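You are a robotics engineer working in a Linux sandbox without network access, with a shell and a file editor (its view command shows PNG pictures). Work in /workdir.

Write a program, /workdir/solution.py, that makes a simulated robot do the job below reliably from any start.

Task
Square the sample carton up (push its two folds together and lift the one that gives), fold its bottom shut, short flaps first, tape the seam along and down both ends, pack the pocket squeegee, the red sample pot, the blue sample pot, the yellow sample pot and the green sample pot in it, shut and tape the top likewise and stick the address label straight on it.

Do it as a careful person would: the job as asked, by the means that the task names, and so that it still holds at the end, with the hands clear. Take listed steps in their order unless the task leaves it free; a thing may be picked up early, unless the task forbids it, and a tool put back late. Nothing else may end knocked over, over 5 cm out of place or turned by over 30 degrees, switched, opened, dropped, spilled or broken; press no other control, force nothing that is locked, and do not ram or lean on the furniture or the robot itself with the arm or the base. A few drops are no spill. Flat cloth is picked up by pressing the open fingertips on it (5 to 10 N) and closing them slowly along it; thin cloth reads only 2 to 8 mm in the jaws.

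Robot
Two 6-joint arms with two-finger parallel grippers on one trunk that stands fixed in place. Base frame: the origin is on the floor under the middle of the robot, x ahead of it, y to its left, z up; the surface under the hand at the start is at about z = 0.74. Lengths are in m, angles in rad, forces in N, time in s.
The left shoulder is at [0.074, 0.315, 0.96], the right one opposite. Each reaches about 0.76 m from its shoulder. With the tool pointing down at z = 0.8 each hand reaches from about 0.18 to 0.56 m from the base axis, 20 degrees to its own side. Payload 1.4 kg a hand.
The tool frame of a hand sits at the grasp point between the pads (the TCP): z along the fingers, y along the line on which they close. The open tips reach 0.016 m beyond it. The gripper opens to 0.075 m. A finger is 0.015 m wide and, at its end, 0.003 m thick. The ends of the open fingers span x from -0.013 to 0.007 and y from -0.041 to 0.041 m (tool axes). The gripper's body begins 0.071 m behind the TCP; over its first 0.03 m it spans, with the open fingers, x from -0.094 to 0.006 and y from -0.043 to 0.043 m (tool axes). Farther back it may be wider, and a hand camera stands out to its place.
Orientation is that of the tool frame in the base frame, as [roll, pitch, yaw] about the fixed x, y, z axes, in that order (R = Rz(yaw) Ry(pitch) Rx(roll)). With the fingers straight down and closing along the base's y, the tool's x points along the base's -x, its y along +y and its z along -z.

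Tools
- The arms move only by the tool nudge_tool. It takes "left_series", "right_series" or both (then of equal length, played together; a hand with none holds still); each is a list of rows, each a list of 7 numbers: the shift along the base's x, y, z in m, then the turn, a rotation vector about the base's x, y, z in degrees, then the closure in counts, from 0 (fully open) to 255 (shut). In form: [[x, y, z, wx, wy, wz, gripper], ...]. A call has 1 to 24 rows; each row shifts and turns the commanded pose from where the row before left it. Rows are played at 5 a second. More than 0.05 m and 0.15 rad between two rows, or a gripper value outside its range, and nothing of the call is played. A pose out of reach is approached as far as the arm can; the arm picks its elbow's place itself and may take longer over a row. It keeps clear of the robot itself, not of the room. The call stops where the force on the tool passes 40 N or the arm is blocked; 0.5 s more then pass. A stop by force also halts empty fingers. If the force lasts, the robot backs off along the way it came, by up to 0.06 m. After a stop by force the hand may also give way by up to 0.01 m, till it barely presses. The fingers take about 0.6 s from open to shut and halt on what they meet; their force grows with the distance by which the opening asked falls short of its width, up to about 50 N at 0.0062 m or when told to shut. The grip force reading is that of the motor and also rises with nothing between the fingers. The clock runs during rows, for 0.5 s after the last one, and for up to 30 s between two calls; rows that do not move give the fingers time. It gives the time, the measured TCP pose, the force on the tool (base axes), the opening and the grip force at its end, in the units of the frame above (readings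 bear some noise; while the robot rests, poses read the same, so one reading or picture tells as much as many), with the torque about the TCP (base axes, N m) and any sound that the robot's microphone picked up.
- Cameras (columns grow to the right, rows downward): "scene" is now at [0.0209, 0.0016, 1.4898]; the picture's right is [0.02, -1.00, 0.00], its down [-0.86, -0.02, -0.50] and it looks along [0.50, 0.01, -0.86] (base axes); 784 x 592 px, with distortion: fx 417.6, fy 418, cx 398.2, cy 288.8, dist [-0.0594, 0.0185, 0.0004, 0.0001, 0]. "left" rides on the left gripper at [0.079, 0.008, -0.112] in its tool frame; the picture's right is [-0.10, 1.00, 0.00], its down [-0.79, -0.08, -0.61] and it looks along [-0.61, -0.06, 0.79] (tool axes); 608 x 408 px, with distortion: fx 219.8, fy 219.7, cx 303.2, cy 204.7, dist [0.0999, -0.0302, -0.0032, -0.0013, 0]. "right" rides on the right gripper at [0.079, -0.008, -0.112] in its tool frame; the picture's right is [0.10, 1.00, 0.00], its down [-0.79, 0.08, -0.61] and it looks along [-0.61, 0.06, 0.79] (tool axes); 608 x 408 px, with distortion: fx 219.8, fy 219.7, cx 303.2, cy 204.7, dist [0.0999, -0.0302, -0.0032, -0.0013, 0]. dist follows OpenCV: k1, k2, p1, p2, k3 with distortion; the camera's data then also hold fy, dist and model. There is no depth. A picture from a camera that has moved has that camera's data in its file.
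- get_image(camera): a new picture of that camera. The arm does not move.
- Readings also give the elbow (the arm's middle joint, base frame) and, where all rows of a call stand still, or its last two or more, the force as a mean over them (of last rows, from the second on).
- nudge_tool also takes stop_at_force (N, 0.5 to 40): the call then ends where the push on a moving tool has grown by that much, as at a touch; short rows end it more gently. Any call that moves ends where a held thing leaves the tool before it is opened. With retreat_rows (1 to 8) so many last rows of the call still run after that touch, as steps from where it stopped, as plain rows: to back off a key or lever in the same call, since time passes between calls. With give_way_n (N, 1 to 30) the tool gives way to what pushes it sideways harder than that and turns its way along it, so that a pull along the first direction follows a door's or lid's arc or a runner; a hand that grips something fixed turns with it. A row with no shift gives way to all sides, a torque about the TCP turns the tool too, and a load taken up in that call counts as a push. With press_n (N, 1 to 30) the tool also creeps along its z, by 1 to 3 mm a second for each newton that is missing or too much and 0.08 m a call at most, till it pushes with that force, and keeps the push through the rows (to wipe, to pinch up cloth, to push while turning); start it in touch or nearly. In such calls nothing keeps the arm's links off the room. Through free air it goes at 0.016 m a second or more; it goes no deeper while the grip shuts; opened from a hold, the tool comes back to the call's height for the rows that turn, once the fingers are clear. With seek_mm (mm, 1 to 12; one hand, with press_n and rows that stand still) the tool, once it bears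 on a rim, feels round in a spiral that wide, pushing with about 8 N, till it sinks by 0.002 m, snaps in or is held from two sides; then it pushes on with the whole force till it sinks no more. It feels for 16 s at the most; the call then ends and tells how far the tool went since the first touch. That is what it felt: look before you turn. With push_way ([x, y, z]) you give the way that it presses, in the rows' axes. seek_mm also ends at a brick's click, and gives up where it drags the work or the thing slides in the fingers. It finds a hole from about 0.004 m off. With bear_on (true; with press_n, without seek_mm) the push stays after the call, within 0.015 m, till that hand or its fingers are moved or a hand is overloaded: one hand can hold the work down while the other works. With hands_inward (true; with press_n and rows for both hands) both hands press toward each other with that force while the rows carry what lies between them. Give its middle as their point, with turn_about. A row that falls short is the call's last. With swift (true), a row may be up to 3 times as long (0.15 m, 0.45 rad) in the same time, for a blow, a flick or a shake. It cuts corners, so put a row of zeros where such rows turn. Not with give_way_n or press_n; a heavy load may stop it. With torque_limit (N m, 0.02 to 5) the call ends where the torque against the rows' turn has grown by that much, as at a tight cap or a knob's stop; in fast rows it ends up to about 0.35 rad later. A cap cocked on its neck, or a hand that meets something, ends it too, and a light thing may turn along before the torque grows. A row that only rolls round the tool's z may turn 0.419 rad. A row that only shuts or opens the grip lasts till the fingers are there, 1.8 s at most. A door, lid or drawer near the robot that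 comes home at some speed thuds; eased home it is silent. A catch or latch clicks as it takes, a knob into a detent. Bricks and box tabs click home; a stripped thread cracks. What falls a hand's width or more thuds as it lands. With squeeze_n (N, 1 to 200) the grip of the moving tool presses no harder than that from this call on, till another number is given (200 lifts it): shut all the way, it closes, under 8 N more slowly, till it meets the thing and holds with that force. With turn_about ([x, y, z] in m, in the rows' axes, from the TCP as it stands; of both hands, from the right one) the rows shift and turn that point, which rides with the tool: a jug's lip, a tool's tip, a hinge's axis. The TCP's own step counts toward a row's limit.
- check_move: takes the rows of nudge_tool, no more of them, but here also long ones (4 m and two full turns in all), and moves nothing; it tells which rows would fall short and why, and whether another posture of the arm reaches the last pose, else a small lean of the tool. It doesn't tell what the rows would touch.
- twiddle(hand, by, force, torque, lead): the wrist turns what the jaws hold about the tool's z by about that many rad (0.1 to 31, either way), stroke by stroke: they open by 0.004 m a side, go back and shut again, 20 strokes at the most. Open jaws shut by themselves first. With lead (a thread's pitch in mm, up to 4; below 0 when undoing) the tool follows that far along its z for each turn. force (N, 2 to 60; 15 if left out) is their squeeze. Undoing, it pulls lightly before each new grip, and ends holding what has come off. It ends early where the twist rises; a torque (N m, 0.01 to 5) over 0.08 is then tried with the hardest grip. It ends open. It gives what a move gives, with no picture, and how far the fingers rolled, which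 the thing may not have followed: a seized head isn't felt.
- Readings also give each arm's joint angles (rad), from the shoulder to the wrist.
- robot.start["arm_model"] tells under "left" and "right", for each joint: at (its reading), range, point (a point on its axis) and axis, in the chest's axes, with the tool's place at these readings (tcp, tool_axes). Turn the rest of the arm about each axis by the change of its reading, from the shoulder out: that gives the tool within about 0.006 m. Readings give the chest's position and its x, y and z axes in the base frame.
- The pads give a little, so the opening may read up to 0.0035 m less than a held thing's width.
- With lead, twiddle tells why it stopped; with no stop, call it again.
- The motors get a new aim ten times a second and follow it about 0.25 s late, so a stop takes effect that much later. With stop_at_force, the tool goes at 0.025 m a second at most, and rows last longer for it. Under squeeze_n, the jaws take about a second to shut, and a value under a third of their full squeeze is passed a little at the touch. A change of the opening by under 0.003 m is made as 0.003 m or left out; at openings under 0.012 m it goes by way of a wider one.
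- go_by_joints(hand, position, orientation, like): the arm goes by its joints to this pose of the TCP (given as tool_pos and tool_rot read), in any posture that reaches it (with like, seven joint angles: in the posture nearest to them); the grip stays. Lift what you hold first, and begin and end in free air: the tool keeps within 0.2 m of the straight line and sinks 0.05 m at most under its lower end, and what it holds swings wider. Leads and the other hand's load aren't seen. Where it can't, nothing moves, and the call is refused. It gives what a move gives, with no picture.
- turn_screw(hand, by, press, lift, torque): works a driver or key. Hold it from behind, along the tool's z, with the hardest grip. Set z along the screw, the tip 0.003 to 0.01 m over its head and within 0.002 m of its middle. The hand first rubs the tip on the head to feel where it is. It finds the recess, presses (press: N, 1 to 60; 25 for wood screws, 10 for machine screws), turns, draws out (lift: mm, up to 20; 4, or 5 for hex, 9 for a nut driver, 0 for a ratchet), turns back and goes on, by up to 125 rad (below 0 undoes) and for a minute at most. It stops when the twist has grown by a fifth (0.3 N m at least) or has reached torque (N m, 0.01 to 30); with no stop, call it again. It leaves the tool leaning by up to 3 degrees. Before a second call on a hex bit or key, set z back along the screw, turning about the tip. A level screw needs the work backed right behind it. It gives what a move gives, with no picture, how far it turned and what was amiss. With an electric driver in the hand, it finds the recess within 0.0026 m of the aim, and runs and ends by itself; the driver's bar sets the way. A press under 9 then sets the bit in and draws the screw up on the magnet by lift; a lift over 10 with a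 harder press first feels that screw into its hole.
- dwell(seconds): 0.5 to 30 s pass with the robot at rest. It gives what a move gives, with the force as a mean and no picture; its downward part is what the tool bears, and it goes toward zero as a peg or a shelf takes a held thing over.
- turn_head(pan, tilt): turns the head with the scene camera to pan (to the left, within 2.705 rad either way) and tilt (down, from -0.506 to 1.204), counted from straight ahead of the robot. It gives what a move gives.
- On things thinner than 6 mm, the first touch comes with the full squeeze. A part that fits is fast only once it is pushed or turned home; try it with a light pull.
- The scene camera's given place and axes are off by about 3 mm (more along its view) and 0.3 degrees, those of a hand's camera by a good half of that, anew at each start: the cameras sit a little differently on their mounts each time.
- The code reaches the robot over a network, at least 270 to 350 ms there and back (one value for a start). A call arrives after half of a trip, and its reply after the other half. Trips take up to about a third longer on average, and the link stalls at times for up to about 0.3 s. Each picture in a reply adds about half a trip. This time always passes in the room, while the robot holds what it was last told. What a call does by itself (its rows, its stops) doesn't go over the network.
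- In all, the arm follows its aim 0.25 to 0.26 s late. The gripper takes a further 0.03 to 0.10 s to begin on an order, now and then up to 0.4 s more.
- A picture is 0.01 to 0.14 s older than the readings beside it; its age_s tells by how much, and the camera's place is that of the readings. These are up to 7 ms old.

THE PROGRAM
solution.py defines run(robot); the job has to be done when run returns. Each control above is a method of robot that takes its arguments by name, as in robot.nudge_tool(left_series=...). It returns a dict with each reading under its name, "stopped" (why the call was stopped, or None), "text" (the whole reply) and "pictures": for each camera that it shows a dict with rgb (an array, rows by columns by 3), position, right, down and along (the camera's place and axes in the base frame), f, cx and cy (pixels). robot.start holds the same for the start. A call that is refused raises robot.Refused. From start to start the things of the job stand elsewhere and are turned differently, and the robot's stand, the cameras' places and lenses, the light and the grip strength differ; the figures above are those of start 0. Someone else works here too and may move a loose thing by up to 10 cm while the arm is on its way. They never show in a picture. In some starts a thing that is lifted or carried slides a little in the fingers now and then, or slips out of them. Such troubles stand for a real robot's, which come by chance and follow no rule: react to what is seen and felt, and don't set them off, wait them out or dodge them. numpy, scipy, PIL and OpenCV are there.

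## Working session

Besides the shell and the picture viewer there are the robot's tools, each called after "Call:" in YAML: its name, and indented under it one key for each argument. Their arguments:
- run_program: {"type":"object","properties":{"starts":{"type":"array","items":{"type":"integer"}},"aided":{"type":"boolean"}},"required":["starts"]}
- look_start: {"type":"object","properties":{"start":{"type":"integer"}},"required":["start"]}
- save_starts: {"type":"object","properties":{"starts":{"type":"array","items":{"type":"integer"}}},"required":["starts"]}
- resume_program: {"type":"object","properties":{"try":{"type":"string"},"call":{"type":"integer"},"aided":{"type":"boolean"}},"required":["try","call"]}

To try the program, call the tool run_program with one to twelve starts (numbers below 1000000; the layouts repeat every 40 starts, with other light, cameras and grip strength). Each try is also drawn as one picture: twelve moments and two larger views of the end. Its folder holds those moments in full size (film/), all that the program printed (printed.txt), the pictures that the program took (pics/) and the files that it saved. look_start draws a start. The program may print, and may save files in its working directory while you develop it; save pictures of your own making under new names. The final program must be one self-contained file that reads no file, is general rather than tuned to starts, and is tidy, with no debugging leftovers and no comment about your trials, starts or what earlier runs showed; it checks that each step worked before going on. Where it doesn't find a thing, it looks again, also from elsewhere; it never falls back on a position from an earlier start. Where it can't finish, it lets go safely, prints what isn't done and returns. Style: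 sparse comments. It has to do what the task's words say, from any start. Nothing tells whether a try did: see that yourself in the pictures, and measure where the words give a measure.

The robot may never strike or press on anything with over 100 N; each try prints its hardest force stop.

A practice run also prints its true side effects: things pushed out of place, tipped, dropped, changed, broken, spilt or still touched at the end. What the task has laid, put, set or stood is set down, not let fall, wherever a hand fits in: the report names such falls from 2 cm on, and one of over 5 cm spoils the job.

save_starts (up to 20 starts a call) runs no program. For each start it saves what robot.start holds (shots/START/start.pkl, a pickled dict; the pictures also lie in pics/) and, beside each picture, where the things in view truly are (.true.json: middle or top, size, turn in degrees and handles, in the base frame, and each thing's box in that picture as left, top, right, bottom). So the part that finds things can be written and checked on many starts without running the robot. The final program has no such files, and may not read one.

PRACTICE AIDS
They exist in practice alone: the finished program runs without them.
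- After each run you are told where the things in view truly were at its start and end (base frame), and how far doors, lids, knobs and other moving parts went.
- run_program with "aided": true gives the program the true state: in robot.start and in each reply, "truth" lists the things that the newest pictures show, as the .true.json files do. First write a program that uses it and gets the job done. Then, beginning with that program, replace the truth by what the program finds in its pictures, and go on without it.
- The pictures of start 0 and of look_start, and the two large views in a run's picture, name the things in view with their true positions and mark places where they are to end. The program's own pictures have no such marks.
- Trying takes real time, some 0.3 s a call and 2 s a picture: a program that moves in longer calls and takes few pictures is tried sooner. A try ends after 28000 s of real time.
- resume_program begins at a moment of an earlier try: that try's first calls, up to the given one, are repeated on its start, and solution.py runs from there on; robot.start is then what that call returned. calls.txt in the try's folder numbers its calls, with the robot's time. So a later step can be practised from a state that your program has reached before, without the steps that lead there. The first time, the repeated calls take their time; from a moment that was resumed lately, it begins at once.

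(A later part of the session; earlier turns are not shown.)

```bash
cd /workdir/dev; for f in e7 e8 e10 e11 e12 e23 e24 e25 e26 e27; do echo "#### $f"; cat $f.py; done; cat dv.py lay.py k12.py
```

```text
#### e7


def run(robot):
    b, m = restore(robot, '006_start16', 'cal')
    c = b.robot.truth['sample carton']
    o, C = vec(*c['centre'][:2], TABLE), rot(Z, c['yaw'])
    o1, C1 = vec(0.325, -0.035, TABLE), rot(Z, -97)
    press = lambda o, C, w: (o + C @ vec(0.06, 0, w + 0.016), C @ rot(Z, 90) @ DOWN)
    swing(b, right=press(o, C, 0.1))
    b.move(right=press(o, C, 0.02)); b.move(right=press(o, C, -0.005), step=0.01)
    tell(b, 'press')
    b.move(right=press(o1, C1, -0.005), step=0.015, turn=0.05)
    tell(b, 'slid')
    for _ in range(3):
        d = press(o1, C1, 0)[0] - b.pose('right')[0]; d[2] = 0
        p0, R0 = b.aim('right')
        b.move(right=(p0 + d, R0), step=0.01)
        tell(b, 'slid')
    p0, R0 = b.pose('right')
    b.move(right=(p0, R0)); b.move(right=(p0 + 0.1 * Z, R0))
    swing(b, right=PARK['right'])
    v = b.look(); angles(b); x = find_flat(v)[0]; log(x)
    b.robot.truth['sample carton'] = dict(centre=[x[0], x[1]], yaw=np.degrees(x[2]), tilt=0) if 'sample carton' not in b.robot.fresh else b.robot.truth['sample carton']
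    keep(b, 'slid')
    c = b.robot.truth['sample carton']
    o, C = vec(*c['centre'][:2], TABLE), rot(Z, c['yaw'])
    U, V = C[:, 0], C[:, 1]
    at = lambda u, v, w: o + C @ vec(u, v, w)
    el = np.radians(40)
    RR = frame(-np.cos(el) * U - np.sin(el) * Z, -V)
    RL = frame(np.sin(np.radians(32)) * U - np.cos(np.radians(32)) * Z, -V)
    gap = 0.03
    low = np.sign(-RR[2, 1])
    def right(u, w):
        return at(u, -0.02, w) - RR @ vec(-0.003, low * (gap / 2 + 0.003), 0.016), RR
    def left(u, w):
        return at(u, -0.01, w) - RL @ vec(-0.003, 0, 0.016), RL
    log(b.margin('right', right(.27, 0)), b.margin('left', left(-.11, 0)), b.margin('right', right(.05, .12)))
    b.jaws(left=0, right=gap, rows=1)
    swing(b, right=right(0.275, 0.12), left=left(-0.115, 0.12))
    b.move(right=right(0.275, 0.02), left=left(-0.115, 0.02))
    b.settle(right=right(0.275, 0.02), left=left(-0.115, 0.02))
    b.look('right'); b.look('left')
    b.move(right=right(0.27, -0.004), left=left(-0.112, -0.003), step=0.01)
    tell(b, 'down')
    b.move(right=right(0.24, -0.004), left=left(-0.107, -0.003), step=0.005)
    tell(b, 'under'); b.look('right'); b.look(); angles(b)
    keep(b, 'under')
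    def tip(th):
        t = np.radians(th)
        s = 0.015 + 0.015 * min(1, th / 40)
        r = 0.15 - s
        return right(0.105 + r * np.cos(t) - 0.004 * np.sin(t), r * np.sin(t) - 0.003)
    for a0, a1 in ((5, 20), (25, 45), (50, 70), (75, 90)):
        b.move(right=[tip(a) for a in range(a0, a1 + 1, 5)], step=0.015)
        tell(b, f'th {a1}'); b.look(); angles(b)
    keep(b, 'square')
    b.move(right=[tip(a) for a in range(85, 40, -5)], step=0.015)
    tell(b, 'back'); b.look(); angles(b)
#### e8


def run(robot):
    b, m = restore(robot, '012_start16', 'under')
    o, C = vec(0.329, -0.03, TABLE), rot(Z, -94)
    U, V = C[:, 0], C[:, 1]
    at = lambda u, v, w: o + C @ vec(u, v, w)
    def right(u, w, el, gap, v=-0.01):
        el = np.radians(el)
        RR = frame(-np.cos(el) * U - np.sin(el) * Z, -V)
        low = np.sign(-RR[2, 1])
        return at(u, v, w) - RR @ vec(-0.003, low * (gap / 2 + 0.003), 0.016), RR
    b.move(right=right(0.235, 0.03, 40, 0.03), step=0.01)
    b.grip['right'] = 0.0
    b.move(right=right(0.225, 0.04, 40, 0.075), step=0.005)
    tell(b, 'up'); b.look(); angles(b)
    # fold at the palm, carton tilted 20 degrees
    def pose(L, tilt, el):
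        t, e = np.radians(tilt), np.radians(el)
        f = vec(-0.105 + L * np.cos(t), L * np.sin(t)) - 0.087 * vec(np.cos(e), np.sin(e))
        return right(f[0], f[1], el, 0.075)
    for L in (0.37, 0.355, 0.345, 0.335, 0.325, 0.315, 0.305):
        ok = b.move(right=pose(L, 20, 35), step=0.006, rest=2)
        tell(b, f'L {L}'); b.look(); angles(b)
        if not ok: break
    b.look('right'); b.look('left')
#### e10


def run(robot):
    b, m = restore(robot, '015_start16', 'sq')
    o, C = vec(0.339, -0.071, TABLE), rot(Z, -91)
    U, V = C[:, 0], C[:, 1]
    at = lambda u, v, w: o + C @ vec(u, v, w)
    RR = frame(-Z, -V)
    p, R = b.aim('left')
    b.move(left=(p + 0.02 * Z, R)); b.move(left=(p + 0.09 * U + 0.02 * Z, R), right=(at(0.3, 0, 0.22), RR), step=0.012)
    b.look(); angles(b)
    o, C = carton_truth(b); U, V = C[:, 0], C[:, 1]
    def left(u, w, tilt=48):
        RL = frame(np.sin(np.radians(tilt)) * U - np.cos(np.radians(tilt)) * Z, -V)
        return at(u, -0.01, w) - RL @ vec(-0.003, 0, 0.016), RL
    def fold(th, deep=0.0, steep=0.0):
        t = np.radians(th)
        f = at(0.105 + 0.152 * np.cos(t), -0.025, 0.004 + 0.152 * np.sin(t))
        d = unit(unit(at(-0.105, -0.025, 0) - f) - steep * Z)
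        return f + deep * d - 0.008 * Z + 0.011 * U, RR
    b.move(left=left(-0.108, -0.004), right=fold(60, -0.03), step=0.012)
    b.move(right=[fold(a, 0.018) for a in range(60, 121, 5)], step=0.012)
    tell(b, '120'); b.look(); angles(b)
    b.move(right=[fold(120, 0.022, 1.0)], step=0.012)
    b.move(left=[left(-0.2, 0.04), left(-0.26, 0.14)], step=0.02)
    tell(b, '120 alone'); b.look(); angles(b)
    keep(b, 'alone', o=o, C=C)
    for goal in (150, 162):
        b.move(right=[fold(a, 0.012, 1.0) for a in np.linspace(120, goal, 8)], step=0.012)
        tell(b, f'th {goal}'); b.look(); angles(b)
    b.move(right=[fold(a, 0.0, 1.0) for a in np.linspace(goal, 80, 14)], step=0.015)
    b.look(); angles(b)
    b.move(right=fold(80, -0.08))
    keep(b, 'sq', o=o, C=C)
#### e11


def wall_angle(b):
    T = b.robot.truth
    for k in b.robot.fresh:
        if k.endswith(('left wall', 'right wall')): return T[k]['now']
    return 180 - T['sample carton back wall']['now']


def run(robot):
    b, m = restore(robot, '017_start16', 'alone')
    o, C = vec(0.334, -0.142, TABLE), rot(Z, -91)
    U, V = C[:, 0], C[:, 1]
    at = lambda u, v, w: o + C @ vec(u, v, w)
    RL = frame(-Z + 0.3 * U, -V)
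    def top(th, deep=0.0):
        t = np.radians(th)
        return at(-0.01 + 0.152 * np.cos(t), 0, 0.004 + 0.152 * np.sin(t) - deep) - RL @ vec(0, 0, 0.016), RL
    b.move(left=[(b.aim('left')[0] + 0.05 * Z, RL), top(118, -0.03)])
    b.move(left=top(120, 0.006), step=0.01)
    p, R = b.aim('right')
    b.move(right=[(p + 0.1 * U + 0.03 * Z, R), (p + 0.15 * U + 0.1 * Z, R)])
    tell(b, 'handed'); b.look(); angles(b)
    now = 120
    for goal in (150, 160):
        b.move(left=[top(a, 0.006) for a in np.linspace(now, goal, 10)], step=0.012)
        tell(b, f'th {goal}'); b.look(); angles(b)
        b.move(left=[top(a, 0.004) for a in np.linspace(goal, 112, 10)], step=0.012)
        keep(b, f'at{goal}')
        now = 112
        b.look(); angles(b)
    b.move(left=[top(100, 0.0), top(95, -0.04)], step=0.012)
    b.look(); angles(b)
    keep(b, 'sq', o=o, C=C)
#### e12


def run(robot):
    b, m = resume_raw(robot, '017_start16', 'alone', '018_start16', 103)
    o, C = vec(0.334, -0.145, TABLE), rot(Z, -91)
    U, V = C[:, 0], C[:, 1]
    at = lambda u, v, w: o + C @ vec(u, v, w)
    RL = frame(-Z + 0.3 * U, -V)
    def top(th, deep=0.0):
        t = np.radians(th)
        return at(-0.01 + 0.152 * np.cos(t), 0, 0.004 + 0.152 * np.sin(t) - deep) - RL @ vec(0, 0, 0.016), RL
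    b.move(left=top(137, 0.008), step=0.01)
    b.call('dwell', seconds=30); b.look(); angles(b)
    b.move(left=[top(a, 0.003) for a in np.linspace(135, 95, 10)] + [top(90, -0.05)], step=0.012)
    b.look(); angles(b)
    b.call('dwell', seconds=10); b.look(); angles(b)
    keep(b, 'sq')
    o, C = carton_truth(b); U, V = C[:, 0], C[:, 1]
    # back top flap: fold down with a fingertip, several depths
    RL = frame(-Z + 0.3 * U, -V)
    th = np.radians(wall_angle(b)); uc, top_w = 0.15 * np.cos(th), 0.004 + 0.15 * np.sin(th)
    log('hinge', uc, top_w)
    RR = frame(-Z, -V)
    def flap(a, r=0.055, deep=0.0):
        t = np.radians(a)
        return at(uc, -0.051 - r * np.cos(t) + deep * np.sin(t), top_w - r * np.sin(t) - deep * np.cos(t)) - RR @ vec(0.007 if a < 10 else -0.013, 0, 0.016), RR
    b.move(left=top(np.degrees(th), -0.02)); b.move(left=(at(uc - 0.09, 0.03, top_w + 0.016 - 0.003), RL), step=0.01)
    b.move(right=(at(0.2, -0.1, 0.25), RR)); b.move(right=flap(-25))
    for goal in (30, 60):
        b.move(right=[flap(a) for a in range(0, goal + 1, 10)], step=0.012)
        tell(b, f'flap {goal}'); b.look(); angles(b)
        b.move(right=[flap(a) for a in range(goal, -21, -10)], step=0.015)
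        b.look(); angles(b)
#### e23


def run(robot):
    b, m = restore(robot, '030_start16', 'short')
    fix_frame(b)
    carry(b, vec(*m['rim'][:2], 0.87), m['u'], vec(0.425, -0.09, 0.87), rot(Z, -52) @ X)
    b.look(); angles(b)
    rim, u = standing(b); log(rim, u)
    keep(b, 'turned', rim=rim, u=u)
    fold_long(b, rim, u)
    keep(b, 'long')
    take_gun(b, vec(0.407, -0.555, 0.769), 7)
    b.look(); angles(b)
    rim, u = standing(b); log(rim, u)
    hold_down(b, rim, u, -0.04)
    rim, u = standing(b); log(rim, u)
    swing(b, right=rolling(rim + 0.18 * u + 0.07 * Z, upright_gun(u, 5)))
    keep(b, 'held', rim=rim, u=u)
    lay_tape(b, rim, u)
    keep(b, 'taped', rim=rim, u=u)
#### e24


def run(robot):
    body, m = restore(robot, '039_start16', 'half')
    rim, u = m['rim'], m['u']
    top, end, r = rim + 0.006 * Z, HALF_L + 0.002, 0.012

    def at(s, z, lean, f=0 * u):
        return rolling(top + s * u + z * Z, upright_gun(u, lean), f)

    def roll(*way):
        for w in way:
            body.follow([{'right': at(*w)}], limit=6, yielding=('right',), step=0.008, turn=0.05)
            gtell(body, f'{w[0]:.3f} {w[1]:.3f} {w[2]} {body.extra("right").round(1)}', top, u)
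    body.relax('left')
    p = pressing(body.pose('left'))
    body.move(left=[shifted(p, 0.02 * Z)], step=0.015)
    body.jaws(left=0, rows=1)
    body.move(left=[corner_hold(top, u, 0, 0.03), corner_hold(top, u, 0, 0.012)], step=0.02)
    body.settle('left')
    body.follow([{'left': corner_hold(top, u, f)} for f in (3, 8, 12, 12)], yielding=('left',), step=0.012)
    roll(*[(s, r, np.interp(s, (-0.1, -0.02, 0.025), (40, 20, 15)), -f * Z) for s, f in ((0.02, 8), (0, 8), (-0.02, 8), (-0.04, 8), (-0.06, 8), (-0.08, 7), (-0.095, 6))])
    keep(body, 'edge', rim=rim, u=u)
    body.relax('right')
    body.move(right=[at(-0.098, r + 0.002, 41), at(-0.105, r + 0.008, 42), at(-end - r - 0.008, r + 0.002, 45)], step=0.008, turn=0.05)
    body.settle('right'); gtell(body, 'over', top, u)
    body.move(right=at(-end - r - 0.006, -0.012, 47), step=0.008)
    body.settle('right'); gtell(body, 'beside', top, u)
    body.look()
    roll((-end - r, -0.012, 47, 2 * u), (-end - r, -0.012, 47, 4 * u), *[(-end - r, z, 47, 4 * u) for z in (-0.024, -0.036, -0.048, -0.058)])
    body.look(); angles(body)
    keep(body, 'down', rim=rim, u=u)
    roll(*[(-end - r, -0.058, lean, 4 * u) for lean in (42, 37, 32)])
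    body.relax('right')
    for w in ((-end - r - 0.002, -0.058, 32), (-end - 0.035, -0.05, 30), (-end - 0.035, 0.0, 22), (-end - 0.03, 0.06, 15)):
        body.move(right=at(*w), step=0.008, turn=0.05); gtell(body, str(w), top, u)
    body.move(right=at(0.2, 0.07, 10))
    body.look(); angles(body)
    body.relax('left')
    body.move(left=corner_hold(top, u, 0, 0.06))
    swing(body, left=PARK['left'])
    o, yaw = vec(0.407, -0.555, 0.769), 15
    R = rot(Z, yaw) @ GRIP
    g = o + rot(Z, 7) @ GRIP_AT
    swing(body, right=(g + vec(0, 0.05, 0.25), rot(Z, 15) @ R))
    body.move(right=[(g + 0.1 * Z, R), (g + 0.02 * Z, R)], step=0.025)
    body.settle('right'); tell(body, 'above')
    body.move(right=(g, R), step=0.008); tell(body, 'down')
    body.load['right'] = 0.0, np.zeros(3)
    body.move(right=(g, R)); tell(body, 'unloaded')
    body.jaws(right=0.07)
    body.relax('right')
    body.move(right=[(g + 0.1 * Z, R), (g + 0.2 * Z, rot(Z, 15) @ R)])
    body.look(); angles(body)
    keep(body, 'taped', rim=rim, u=u)
    target = top + end * u - 0.03 * Z
    swing(body, right=eye_pose(body, 'right', target, target + 0.1 * u + 0.1 * np.cross(u, Z) + 0.17 * Z))
    body.look('right')
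    swing(body, right=PARK['right'])
    body.look()
#### e25


def walls(b):
    P = stand_truth(b); log({k: v for k, v in P.items()})
    T = b.robot.truth
    L = [vec(*T[k]['centre']) for k in b.robot.fresh if k.endswith('wall') or k == 'sample carton']
    log([(k, T[k]['centre'], T[k].get('yaw')) for k in b.robot.fresh if k.endswith(('wall', 'carton', 'inside'))])


def run(robot):
    b, m = restore(robot, '040_start16', 'taped')
    flip(b, vec(0.44, -0.072, 0), rot(Z, -41) @ X, vec(0.41, -0.08, 0), 0.126, 0.0785)
    swing(b, **PARK)
    b.look(); angles(b); walls(b)
    keep(b, 'lying')
    flip(b, vec(0.41, -0.08, 0), -Y, vec(0.41, -0.08, 0), 0.0785, 0.057)
    swing(b, **PARK)
    b.look(); angles(b); walls(b)
    keep(b, 'upright')
#### e26


def pinch(point, along, dip, side=1):
    z = along * np.cos(np.radians(dip)) - Z * np.sin(np.radians(dip))
    R = frame(z, side * np.cross(Z, along))
    return point - R @ vec(-0.003, 0, 0.016), R


def ltell(b, tag):
    tell(b, tag, ('right',))
    b.look()
    T = b.robot.truth
    log('   ', [(T[k]['centre'], T[k]['yaw'], T[k]['tilt'], T[k]['foot_top_z']) for k in b.robot.fresh if 'label' in k])


def run(robot):
    b, m = restore(robot, '041_start16', 'lying')
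    L = rot(Z, -1) @ X; W = np.cross(Z, L); A = rot(Z, 10) @ L
    tip = vec(0.483, -0.394, 0.815) - 0.041 * L
    side, dip = 1, 28
    b.anchor('right'); tell(b, 'anchored')
    b.jaws(right=0.04, rows=1)
    swing(b, right=pinch(tip - 0.03 * A + 0.12 * Z, A, 35, side))
    b.move(right=pinch(tip - 0.03 * A, A, dip, side)); b.settle('right')
    ltell(b, 'before'); b.look('right')
    b.move(right=pinch(tip, A, dip, side), step=0.01); b.settle('right')
    ltell(b, 'at'); b.look('right')
    b.jaws(right=0)
    ltell(b, 'shut'); b.look('right')
    keep(b, 'pinched')
    for d, up in ((0.012, 0.003), (0.03, 0.012), (0.045, 0.04), (0.045, 0.08)):
        b.move(right=pinch(tip - d * L + up * Z, A, dip, side), step=0.006)
        ltell(b, f'pull {d}')
    b.look('right')
    b.move(right=pinch(tip - 0.045 * L + 0.16 * Z, A, dip, side), step=0.015)
    ltell(b, 'up'); b.look('right')
    keep(b, 'peeled')
#### e27


def pinch(point, L, dip, off=0):
    W = np.cross(Z, L)
    R = rot(W, dip) @ rot(Z, off) @ frame(L, W)
    return point - R @ vec(-0.003, 0, 0.016), R


def ltell(b, tag, look=True):
    tell(b, tag)
    b.look()
    T = b.robot.truth
    log('   ', [(k[:14], T[k]['centre'], T[k]['yaw'], T[k]['tilt'], T[k]['foot_top_z']) for k in b.robot.fresh if k in ('address label', 'sample carton')])


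def run(robot):
    b, m = restore(robot, '045_start16', 'peeled')
    L = rot(Z, 96) @ X; W = np.cross(Z, L)
    c = vec(0.42, -0.063, 0.897)
    far = c + 0.057 * L
    dip = 25

    def at(h):
        reach = np.sqrt(0.0995 ** 2 - min(h, 0.064) ** 2)
        return pinch(far - reach * L + h * Z, L, dip, 8)
    b.move(right=shifted(b.aim('right'), 0.04 * Z))
    swing(b, right=at(0.10))
    b.move(right=at(0.075)); b.settle('right')
    ltell(b, 'over')
    for h in (0.062, 0.045, 0.025, 0.008):
        b.move(right=at(h), step=0.006)
        ltell(b, f'h {h}')
    keep(b, 'laid')
    b.jaws(left=0, rows=1)
    press = lambda s, f, z=0.0, w=0.0: touch(c + s * L + w * W + z * Z, leaning(L, 45, L), -f * Z, vec(0.007, 0, 0.016))
    swing(b, left=press(0.02, 0, 0.08))
    b.move(left=press(0.02, 0, 0.015)); b.settle('left')
    b.follow([{'left': press(0.02, f)} for f in (2, 5)], yielding=('left',), limit=4, step=0.008)
    ltell(b, 'pressed')
    b.jaws(right=0.012)
    ltell(b, 'open')
    b.move(right=shifted(at(0.01), -0.03 * L), step=0.006)
    ltell(b, 'back')
    b.move(right=shifted(at(0.06), -0.08 * L), step=0.02)
    ltell(b, 'away')
    keep(b, 'freed')
    b.follow([{'left': press(s, 5)} for s in (0.0, -0.02, -0.04, -0.052)], yielding=('left',), limit=4, step=0.008)
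    ltell(b, 'stroked')
    b.relax('left')
    b.move(left=press(-0.052, 0, 0.06), step=0.015)
    swing(b, **PARK)
    ltell(b, 'end')
    keep(b, 'stuck')
    swing(b, right=eye_pose(b, 'right', c, c - 0.2 * L - 0.05 * X + 0.1 * Z))
    b.look('right')
import os, pickle, json, sys, glob, time
for _f in ('kin','cam','arms','see','find','room'): exec(open(f'/workdir/dev/{_f}.py').read())
np.set_printoptions(precision=4,suppress=True,linewidth=160)
def load(path):
    pic,last,truth=pickle.load(open(path,'rb'))
    return View(pic),last,{t['name']:t for t in (truth or [])}
def lv(run,n):
    f=glob.glob(f'/workdir/runs/{run}*/v/{n:04d}_*.pkl')[0]
    v=View.__new__(View); v.__dict__.update(pickle.load(open(f,'rb'))); return v
def start_view(s,cam='scene'):
    d=pickle.load(open(f'/workdir/shots/{s}/start.pkl','rb')); v=View(d['pictures'][cam]); v.name=cam; v.given=v.p,v.R
    v.hands={h:(np.array(d[h+'_tool_pos']),Rotation.from_euler('xyz',d[h+'_tool_rot']).as_matrix(),d[h+'_gripper_width']) for h in SIDE}
    v.truth={t['name']:t for t in json.load(open(f'/workdir/shots/{s}/pics/000_{cam}.true.json'))['things']}
    return v
def ortho(v,o,ex,ey,ur,vr,res=0.0005,grid=0.01,gain=1.0):
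    us=np.arange(ur[0],ur[1]-1e-9,res); vs=np.arange(vr[1],vr[0]+1e-9,-res)
    P=o+us[None,:,None]*ex+vs[:,None,None]*ey
    px=v.project(P).astype(np.float32)
    im=cv2.remap(v.rgb,px[...,0],px[...,1],cv2.INTER_CUBIC)[...,::-1]
    im=(255*(im/255.)**(1/gain)).astype(np.uint8).copy()
    if grid:
        for u in np.arange(np.ceil(ur[0]/grid)*grid,ur[1],grid):
            for w in np.arange(np.ceil(vr[0]/grid)*grid,vr[1],grid):
                c=(int(round((u-ur[0])/res)),int(round((vr[1]-w)/res)))
                big=abs(u/grid/5-round(u/grid/5))<.01 and abs(w/grid/5-round(w/grid/5))<.01
                cv2.circle(im,c,2 if big else 1 if grid/res>25 else 0,(255,255,0),-1)
                if big: cv2.putText(im,f'{u*1000:.0f},{w*1000:.0f}',(c[0]+3,c[1]-3),0,0.33,(255,255,0),1,cv2.LINE_AA)
    return im
def sheet(name,ims,cols):
    H=max(a.shape[0] for a in ims);W=max(a.shape[1] for a in ims)
    ims=[cv2.copyMakeBorder(a,0,H-a.shape[0],0,W-a.shape[1],0) for a in ims]
    while len(ims)%cols: ims.append(np.zeros_like(ims[0]))
    cv2.imwrite('/workdir/pics/'+name+'.png',np.vstack([np.hstack(ims[i:i+cols]) for i in range(0,len(ims),cols)]))
from dv import *
def layout(s):
    T={}
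    for cam in ('left','right','scene'):
        T.update({t['name']:t for t in json.load(open(f'/workdir/shots/{s}/pics/000_{cam}.true.json'))['things']})
    return T
if __name__=='__main__':
  for s in range(40):
    T=layout(s); f=lambda k,yaw=True:(f"({T[k]['centre'][0]*1000:4.0f},{T[k]['centre'][1]*1000:4.0f}"+(f",{T[k]['yaw']:4.0f})" if yaw else ")")) if k in T else '(      --      )'
    pots=[T[k]['centre'][:2] for k in T if k.endswith('pot')]
    print(f'{s:2d} C',f('sample carton'),'T',f('goods tray'),'S',f('pocket squeegee'),'L',f('address label'),'G',f('red tape gun'),'pots',len(pots),(np.array(min(pots,key=lambda p:p[1]))*1000).round() if pots else '')
from dv import *
class B:
    cal={h:Calibration(h) for h in SIDE}
    def margin(s,h,p): return s.cal[h].joints(*p[:2])[1]
    def pose(s,h): return PARK[h]
    def width(s,h): return 0
PINCH=vec(-.003,0,.012)
for h,c in (('left',(.39,-.075)),('left',(.33,-.075)),('left',(.39,0.0)),('right',(.40,-.09)),('right',(.40,-.15))):
  for az in ((-105,-90,-70,-55) if h=='left' else (-110,-90,-75)):
    room=Room(B()); x=vec(*c,az,90,0,0,0); room.things['carton']=Carton(270),x
    o,C=standing_at(x); C=C@rot(Z,0 if h=='left' else 180); out=f'{h} {c} {az}'
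    t0=time.time()
    for i,(s,w,pitch,roll) in enumerate(((-.024,0,-12,0),(.074,-.036,42,14),(.074,.036,42,-14),(.018,-.036,5,14),(.018,.036,5,-14))):
        P=o+C@vec(s,w,.036 if i else .012); best=(-1,)
        for dp in (0,-10,10):
          for rr in (roll,-roll):
            R=C@rot(X,rr)@rot(Y,-pitch-dp)@DOWN
            j=room.judge(h,width=.061,more=[]); room2=lambda p:min(Blocks(bl).clearance(np.concatenate(arm_beads(h,p,.061))),0.1*room.body.margin(h,p)-0.005)
            bl=[b for k,b in enumerate(Carton(270).blocks(x)) if k%3!=1]+[b for n,(sh,y) in room.things.items() if n!='carton' for b in sh.blocks(y)]+room.fixed
            p=eased(room2,(P-R@PINCH,R),PINCH,fault=lambda p:max(0,abs(p[1][2,1])-.33)*.1)
            best=max(best,(room2(p),p),key=lambda t:t[0])
        a=Rotation.from_matrix(C.T@best[1][1]@DOWN).as_euler('ZXY',degrees=True)
        out+=f' |{best[0]*1000:3.0f} y{a[0]:3.0f} r{a[1]:3.0f} p{-a[2]:3.0f}'
        if i: room.things[str(i)]=POT,vec(*(P+C@vec(.004*(i<3),np.sign(w)*.003,0))[:2],0)
    print(out,flush=True)
```

View /workdir/start0/pics/000_scene.png

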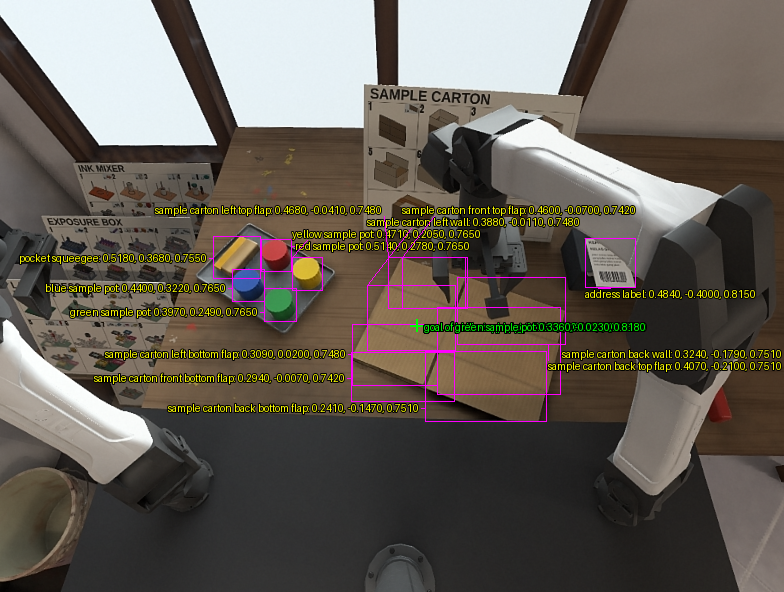

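```bash
cd /workdir/dev; python3 lay.py; cat f1.py f2.py both.py zoom.py show.sh; ls /workdir/runs; sed -n 1,60p /workdir/runs/015_start16/log.txt | cut -c1-260
```

```text
 0 C ( 377, -39,-111) T (      --      ) S ( 518, 368, 152) L ( 484,-400, -90) G (      --      ) pots 4 [471. 205.]
 1 C ( 386,  77,-105) T ( 421, 410,-147) S ( 378, 477,-144) L ( 534,-300, -90) G ( 402,-464,  22) pots 4 [431. 315.]
 2 C ( 342,  10,-101) T ( 349, 330, 108) S ( 424, 354, 111) L ( 446,-339, -94) G ( 373,-499,   6) pots 4 [281. 263.]
 3 C ( 448, -46, -96) T (      --      ) S ( 521, 208,   9) L ( 634,-400, -90) G (      --      ) pots 4 [470. 282.]
 4 C ( 406, -65,-123) T ( 449, 215, 121) S ( 517, 255, 124) L ( 534,-450, -90) G (      --      ) pots 4 [397. 135.]
 5 C ( 490,  11, -81) T (      --      ) S ( 650, 386, 128) L ( 602,-334, -89) G (      --      ) pots 4 [539. 258.]
 6 C ( 452, -30, -65) T (      --      ) S ( 518, 208,  92) L ( 586,-378, -94) G (      --      ) pots 4 [438. 167.]
 7 C ( 489,  37, -79) T ( 400, 341, 147) S ( 443, 408, 150) L ( 584,-300, -90) G (      --      ) pots 4 [391. 247.]
 8 C ( 542,-137, -93) T ( 501, 186,  13) S ( 519, 109,  16) L ( 684,-450, -90) G (      --      ) pots 4 [459. 176.]
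 9 C ( 478, -60,-109) T (      --      ) S ( 514, 322,-101) L ( 588,-367,-100) G (      --      ) pots 4 [663. 240.]
10 C ( 452,  30, -93) T (      --      ) S ( 637, 424, 161) L ( 634,-350, -90) G (      --      ) pots 4 [614. 256.]
11 C ( 424, -67, -86) T ( 383, 296, -31) S ( 343, 228, -28) L ( 524,-380, -88) G (      --      ) pots 4 [420. 274.]
12 C ( 348, -27, -81) T (      --      ) S ( 462, 339,-131) L ( 493,-398, -86) G (      --      ) pots 4 [550. 194.]
13 C (      --      ) T ( 472, 203, -88) S ( 393, 201, -85) L ( 430,-466,-110) G (      --      ) pots 4 [473. 160.]
14 C ( 467,-148, -75) T ( 494, 178,-129) S ( 433, 227,-126) L ( 585,-486, -74) G ( 478,-638,   7) pots 4 [534.  91.]
15 C ( 430, -96, -76) T ( 360, 177,  14) S ( 379, 100,  17) L ( 498,-422, -93) G (      --      ) pots 4 [319. 166.]
16 C ( 407, -30, -85) T ( 379, 243, 102) S ( 456, 258, 105) L ( 483,-394, -91) G (      --      ) pots 4 [304. 183.]
17 C ( 484,  81,-108) T (      --      ) S ( 690, 421, 134) L ( 634,-300, -90) G (      --      ) pots 4 [593. 281.]
18 C ( 478, -77,-103) T (      --      ) S ( 681, 255,  97) L ( 579,-381, -92) G ( 486,-556,   6) pots 4 [521. 200.]
19 C ( 347, -58,-110) T ( 341, 231, 163) S ( 364, 306, 166) L ( 484,-400, -90) G (      --      ) pots 4 [358. 137.]
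20 C ( 514,  86,-116) T (      --      ) S ( 469, 414,-120) L ( 634,-300, -90) G (      --      ) pots 4 [584. 290.]
21 C ( 425,-114, -61) T ( 489, 202, 151) S ( 528, 271, 154) L ( 531,-486, -81) G ( 459,-652, -11) pots 4 [486. 107.]
22 C ( 517,  77, -82) T (      --      ) S ( 560, 300,  45) L ( 684,-350, -90) G (      --      ) pots 4 [476. 331.]
23 C ( 355,-106, -79) T (      --      ) S ( 588, 219,  53) L ( 534,-450, -90) G (      --      ) pots 4 [500. 236.]
24 C ( 419, -33,-105) T ( 348, 310,  38) S ( 396, 248,  41) L ( 494,-381, -86) G ( 376,-551,  13) pots 4 [314. 284.]
25 C ( 367, -68, -92) T (      --      ) S ( 492, 302, 140) L ( 534,-450, -90) G (      --      ) pots 4 [413. 153.]
26 C (      --      ) T (      --      ) S ( 562, 124, -15) L ( 634,-450, -90) G (      --      ) pots 4 [627. 187.]
27 C ( 413,  71,-111) T (      --      ) S ( 460, 378,-115) L ( 534,-291, -86) G (      --      ) pots 4 [585. 264.]
28 C ( 503, -72,-129) T (      --      ) S ( 491, 352, 161) L ( 584,-371,-106) G (      --      ) pots 4 [470. 184.]
29 C ( 436,-150,-112) T (      --      ) S ( 516, 101,  59) L ( 521,-489, -80) G (      --      ) pots 4 [426. 110.]
30 C ( 365, -70,-100) T ( 433, 259,  71) S ( 508, 233,  74) L ( 534,-350, -90) G ( 410,-497,  17) pots 4 [419. 219.]
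31 C ( 373,  -4, -89) T ( 431, 316,  30) S ( 472, 248,  33) L ( 487,-337, -97) G ( 399,-507,  -1) pots 4 [394. 295.]
32 C ( 330,   1,-100) T (      --      ) S ( 433, 280, -16) L ( 484,-350, -90) G (      --      ) pots 4 [500. 341.]
33 C ( 341,  63, -62) T (      --      ) S ( 373, 374, -53) L ( 451,-274, -87) G (      --      ) pots 4 [463. 382.]
34 C ( 438, -63, -72) T ( 426, 269,  19) S ( 452, 194,  22) L ( 587,-388, -81) G ( 499,-566,   5) pots 4 [386. 255.]
35 C ( 479,  14, -89) T ( 404, 283,  58) S ( 471, 241,  61) L ( 534,-333, -84) G (      --      ) pots 4 [381. 247.]
36 C ( 359, -86, -64) T (      --      ) S ( 494, 160,  52) L ( 500,-434, -83) G (      --      ) pots 4 [406. 180.]
37 C ( 428, -84,-134) T ( 495, 193,  88) S ( 574, 190,  91) L ( 479,-485, -90) G (      --      ) pots 4 [494. 150.]
38 C ( 390,  60, -90) T ( 420, 367,  82) S ( 498, 356,  85) L ( 534,-300, -90) G ( 400,-430,  10) pots 4 [414. 324.]
39 C ( 466,-114, -61) T (      --      ) S ( 490, 309,-154) L ( 584,-442, -79) G (      --      ) pots 4 [515. 141.]
from dv import *
from lay import layout
E={}
def err(k,x,t,turn=True):
    if t is None: return '' if x is None else ' ?'
    if x is None:
        f=v.sample(vec(*t['centre'])+np.array([[(a,b,0) for a in (-.04,0,.04) for b in (-.04,0,.04)]]),v.free).mean()
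        return f' MISS{f:.1f}' if f>0.7 else ''
    e=np.r_[(x[:2]-t['centre'][:2])*1000,((x[2]-t['yaw']+180)%360-180)*turn]; E.setdefault(k,[]).append(e)
    return '' if np.linalg.norm(e[:2])<11 and abs(e[2])<3 else f' BAD{e.round()}'
for s in map(int,sys.argv[1:]) if sys.argv[1:] else range(40):
    v=start_view(s); T=layout(s); t0=time.time(); out=[]
    P={c:find_pot(v,c) for c in POTS}
    for c in POTS: out.append((c,err('pot',P[c],T.get(c+' sample pot'),0)))
    pots=[x for x in P.values() if x is not None]
    q=find_squeegee(v,pots); out.append(('sq',err('sq',q,T.get('pocket squeegee'))))
    if q is not None: out.append(('tray',err('tray',find_tray(v,q,pots),T.get('goods tray'))))
    out.append(('label',err('label',find_label(v),T.get('address label'))))
    out.append(('gun',err('gun',find_gun(v),T.get('red tape gun'))))
    po=find_poster(v)
    if any(e and e!=' ?' and 'MISS' in e for k,e in out): print(s,*[k+e for k,e in out if e and e!=' ?'],'|',None if po is None else (po.ravel()*1000).round(),round(find_table_edge(v),3),f'{time.time()-t0:.1f}s',flush=True)
for k,a in E.items(): a=np.array(a); print(k,len(a),np.median(a,0).round(1),a.std(0).round(1))
from dv import *
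def draw(v,shape,x,s=3,w=110,h=90):
    P=shape.points(np.array([x]))[0]; seen=in_sight(v,P,shape.blocks(x)); px=v.project(P[seen]); c=px.mean(0).astype(int)
    o=np.maximum(c-(w,h),0); im=cv2.resize((255*(v.rgb[o[1]:o[1]+2*h,o[0]:o[0]+2*w,::-1]/255.)**.7).astype(np.uint8),None,fx=s,fy=s,interpolation=cv2.INTER_CUBIC)
    for p in (px-o+.5)*s-.5: cv2.circle(im,(int(round(p[0])),int(round(p[1]))),1,(255,255,0),-1)
    return im
if __name__=='__main__':
  ims=[]
  for run,n,roll,g,sp in (('015',83,0,(.338,-.05,-91,100,0,0,0),(.05,.05,10,20,0,0,0)),('019',110,0,(.33,-.14,-90,90,0,0,0),(.03,.03,10,8,0,0,0)),('027',123,90,(.39,-.08,-90,90,0,0,0),(.03,.03,10,8,0,0,0)),
     ('039',174,90,(.43,-.07,-50,90,90,45,45),(.03,.03,12,0,0,20,20)),('040',260,90,(.43,-.07,-50,90,90,90,90),(.03,.03,14,0,0,0,0)),('041',273,180,(.41,-.08,-90,90,0,0,0),(.03,.03,12,0,0,0,0)),('041',284,270,(.41,-.08,-90,90,0,0,0),(.03,.03,14,0,0,0,0)),('030',134,90,(.41,-.08,-90,90,80,0,0),(.03,.03,14,0,30,0,0))):
    fs=sorted(glob.glob(f'/workdir/runs/{run}*/v/*scene.pkl')); n=min((int(f[-14:-10]) for f in fs),key=lambda k:abs(k-n))
    v=lv(run,n); v.p,v.R=v.given; t0=time.time(); x,sh=fit(v,Carton(roll),g,sp)
    T=v.truth; print(run,n,x.round(3),round(sh,2),f'{time.time()-t0:.1f}s',{k[14:]:(T[k]['centre'],T[k].get('yaw'),T[k].get('now')) for k in T if k=='sample carton' or k.endswith('wall')})
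    ims.append(draw(v,Carton(roll),x,2))
  sheet('b',ims,4)
from dv import *
# both.py x y z halfw halfh scale cols : scene crops and hand pictures of the newest run
a=[float(x) for x in sys.argv[1:]]
R=sorted(glob.glob('/workdir/runs/*'))[-1]; ims=[]
for f in sorted(glob.glob(R+'/v/*.pkl'))[int(a[7]) if len(a)>7 else 0:]:
    v=View.__new__(View); v.__dict__.update(pickle.load(open(f,'rb')))
    w,h=int(a[3]),int(a[4])
    if v.name=='scene':
        c=v.project(vec(*a[:3])).astype(int)
        im=cv2.resize(v.rgb[max(0,c[1]-h):c[1]+h,max(0,c[0]-w):c[0]+w,::-1],None,fx=a[5],fy=a[5],interpolation=cv2.INTER_CUBIC)
    else:
        k=min(2*w*a[5]/608,2*h*a[5]/408); im=cv2.resize(v.rgb[::-1,::-1,::-1],None,fx=k,fy=k,interpolation=cv2.INTER_AREA)
    im=(255*(im/255.)**0.7).astype(np.uint8); cv2.putText(im,str(v.n),(3,14),0,0.5,(0,255,255),1); ims.append(im)
sheet('b',ims,int(a[6]))
from dv import *
# zoom.py x y z halfwidth halfheight scale cols [first] : crops of the newest run's scene pictures
a=[float(x) for x in sys.argv[1:]]
R=sorted(glob.glob('/workdir/runs/*'))[-1]; ims=[]
for f in sorted(glob.glob(R+'/v/*scene.pkl'))[int(a[7]) if len(a)>7 else 0:]:
    v=View.__new__(View); v.__dict__.update(pickle.load(open(f,'rb')))
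    c=v.project(vec(*a[:3])).astype(int); w,h=int(a[3]),int(a[4])
    im=cv2.resize(v.rgb[max(0,c[1]-h):c[1]+h,max(0,c[0]-w):c[0]+w,::-1],None,fx=a[5],fy=a[5],interpolation=cv2.INTER_CUBIC)
    im=(255*(im/255.)**0.7).astype(np.uint8); cv2.putText(im,str(v.n),(3,14),0,0.5,(0,255,255),1); ims.append(im)
sheet('b',ims,int(a[6]))
#!/bin/bash
# show.sh [cols scale] : log and montage of the newest run
cd /workdir; R=$(ls -d runs/* | tail -1); echo $R; cut -c1-${W:-230} $R/log.txt; tail -5 $R/printed.txt; [ -n "$1" ] && python3 dev/mont.py a $1 $2 $3 $R/v/*.jpg
002_start1
004_start2
005_start1
005_start16
005_start5
006_start16
006_start5
007_start16
008_start16
009_start16
010_start16
011_start16
012_start16
013_start16
014_start16
015_start16
016_start16
017_start16
018_start16
019_start16
020_start16
021_start16
022_start16
023_start16
024_start16
025_start16
026_start16
027_start16
028_start16
029_start16
030_start16
031_start16
032_start16
033_start16
034_start16
035_start16
036_start16
037_start16
038_start16
039_start16
040_start16
041_start16
042_start16
043_start16
044_start16
045_start16
046_start16
    bw=170.9 Fb=0 Ft=0.1 lb=0 lt=0 lw=9.1 rb=-0 rw=9.1 ('carton', [0.338, -0.079, 0.742], -91.0, 0)
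#74 t=144.6 ready | l [329.  41. 751.] lag [ 1. -0.  4.] [-0.2 -0.3  0.1] F [-0.  1.  1.] w 0.0 | r [ 311. -353.  776.] lag [ 3. -0. -0.] [ 0.  -0.4 -0.2] F [ 3. -1. -1.] w 0.0
    bb=0 bw=170.9 Fb=0 lb=0 lt=0 lw=9.1 rb=-0 rw=9.1 ('carton', [0.338, -0.081, 0.742], -91.0, 0)
KEEP ready at call 75 t=144.6
#76 t=148.4 th 40 | l [328.  41. 751.] lag [ 1. -0.  4.] [-0.2 -0.3  0.1] F [-1.  1.  2.] w 0.0 | r [ 309. -314.  822.] lag [  0. -19.  -0.] [-4.4  0.  -0. ] F [ 1. -6.  0.] w 0.0
    bb=0 bw=152.1 Fb=0 lb=0 lt=0 lw=27.9 rb=-0 rw=27.9 ('carton', [0.339, -0.074, 0.742], -91.0, 0)
#78 t=152.0 th 65 | l [328.  41. 750.] lag [1. 0. 4.] [-0.2 -0.2  0.1] F [-1.  1.  4.] w 0.0 | r [ 309. -278.  864.] lag [ -1. -34.   5.] [-7.9  0.3  0.4] F [  1. -10.   6.] w 0.0
    bb=0 bw=131.2 Fb=0 lb=0 lt=0 lw=48.8 rb=-0 rw=48.8 ('carton', [0.338, -0.073, 0.742], -92.0, 0)
#80 t=155.6 th 90 | l [328.  41. 751.] lag [1. 0. 4.] [-0.2 -0.2  0.1] F [0. 2. 2.] w 0.0 | r [ 312. -199.  877.] lag [  0. -17.   7.] [-4.3 -0.3  0.2] F [ 0. -2.  3.] w 0.0
    bb=0 bw=89.7 Fb=0.4 lb=0 lt=0 lw=90.3 rb=-0 rw=90.3 ('carton', [0.338, -0.073, 0.743], -91.0, 1)
#82 t=158.3 th 105 | l [328.  41. 750.] lag [1. 0. 4.] [-0.2 -0.2  0.1] F [-1.  2.  2.] w 0.0 | r [ 312. -153.  865.] lag [ -0. -10.   1.] [-1.6 -0.1 -0. ] F [-1. -2.  2.] w 0.0
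    bb=0 bw=73.3 Fb=0.4 lb=0 lt=0 lw=106.8 rb=-0 rw=106.7 ('carton', [0.338, -0.074, 0.743], -91.0, 1)
#84 t=161.1 th 120 | l [330.  44. 750.] lag [3. 3. 4.] [-0.2 -0.1  0.5] F [0. 3. 2.] w 0.0 | r [ 309. -131.  852.] lag [ -3. -24.   4.] [-4.5  0.9  0.3] F [-2. -5.  5.] w 0.0
    bb=0 bw=55.3 Fb=0.4 lb=0 lt=1.8 lw=124.7 rb=-0 rw=124.7 ('carton', [0.335, -0.081, 0.747], -93.0, 3)
    bw=114.8 Fb=0.4 lb=0 lt=1.4 lw=65.2 rb=-0 rt=-0 rw=65.2 ('carton', [0.339, -0.071, 0.742], -91.0, 0)
KEEP sq at call 87 t=165.3
    bw=114.8 Fb=0.4 lb=0 lt=1.4 lw=65.2 rb=-0 rt=-0 rw=65.2 ('carton', [0.339, -0.071, 0.742], -91.0, 0)
```

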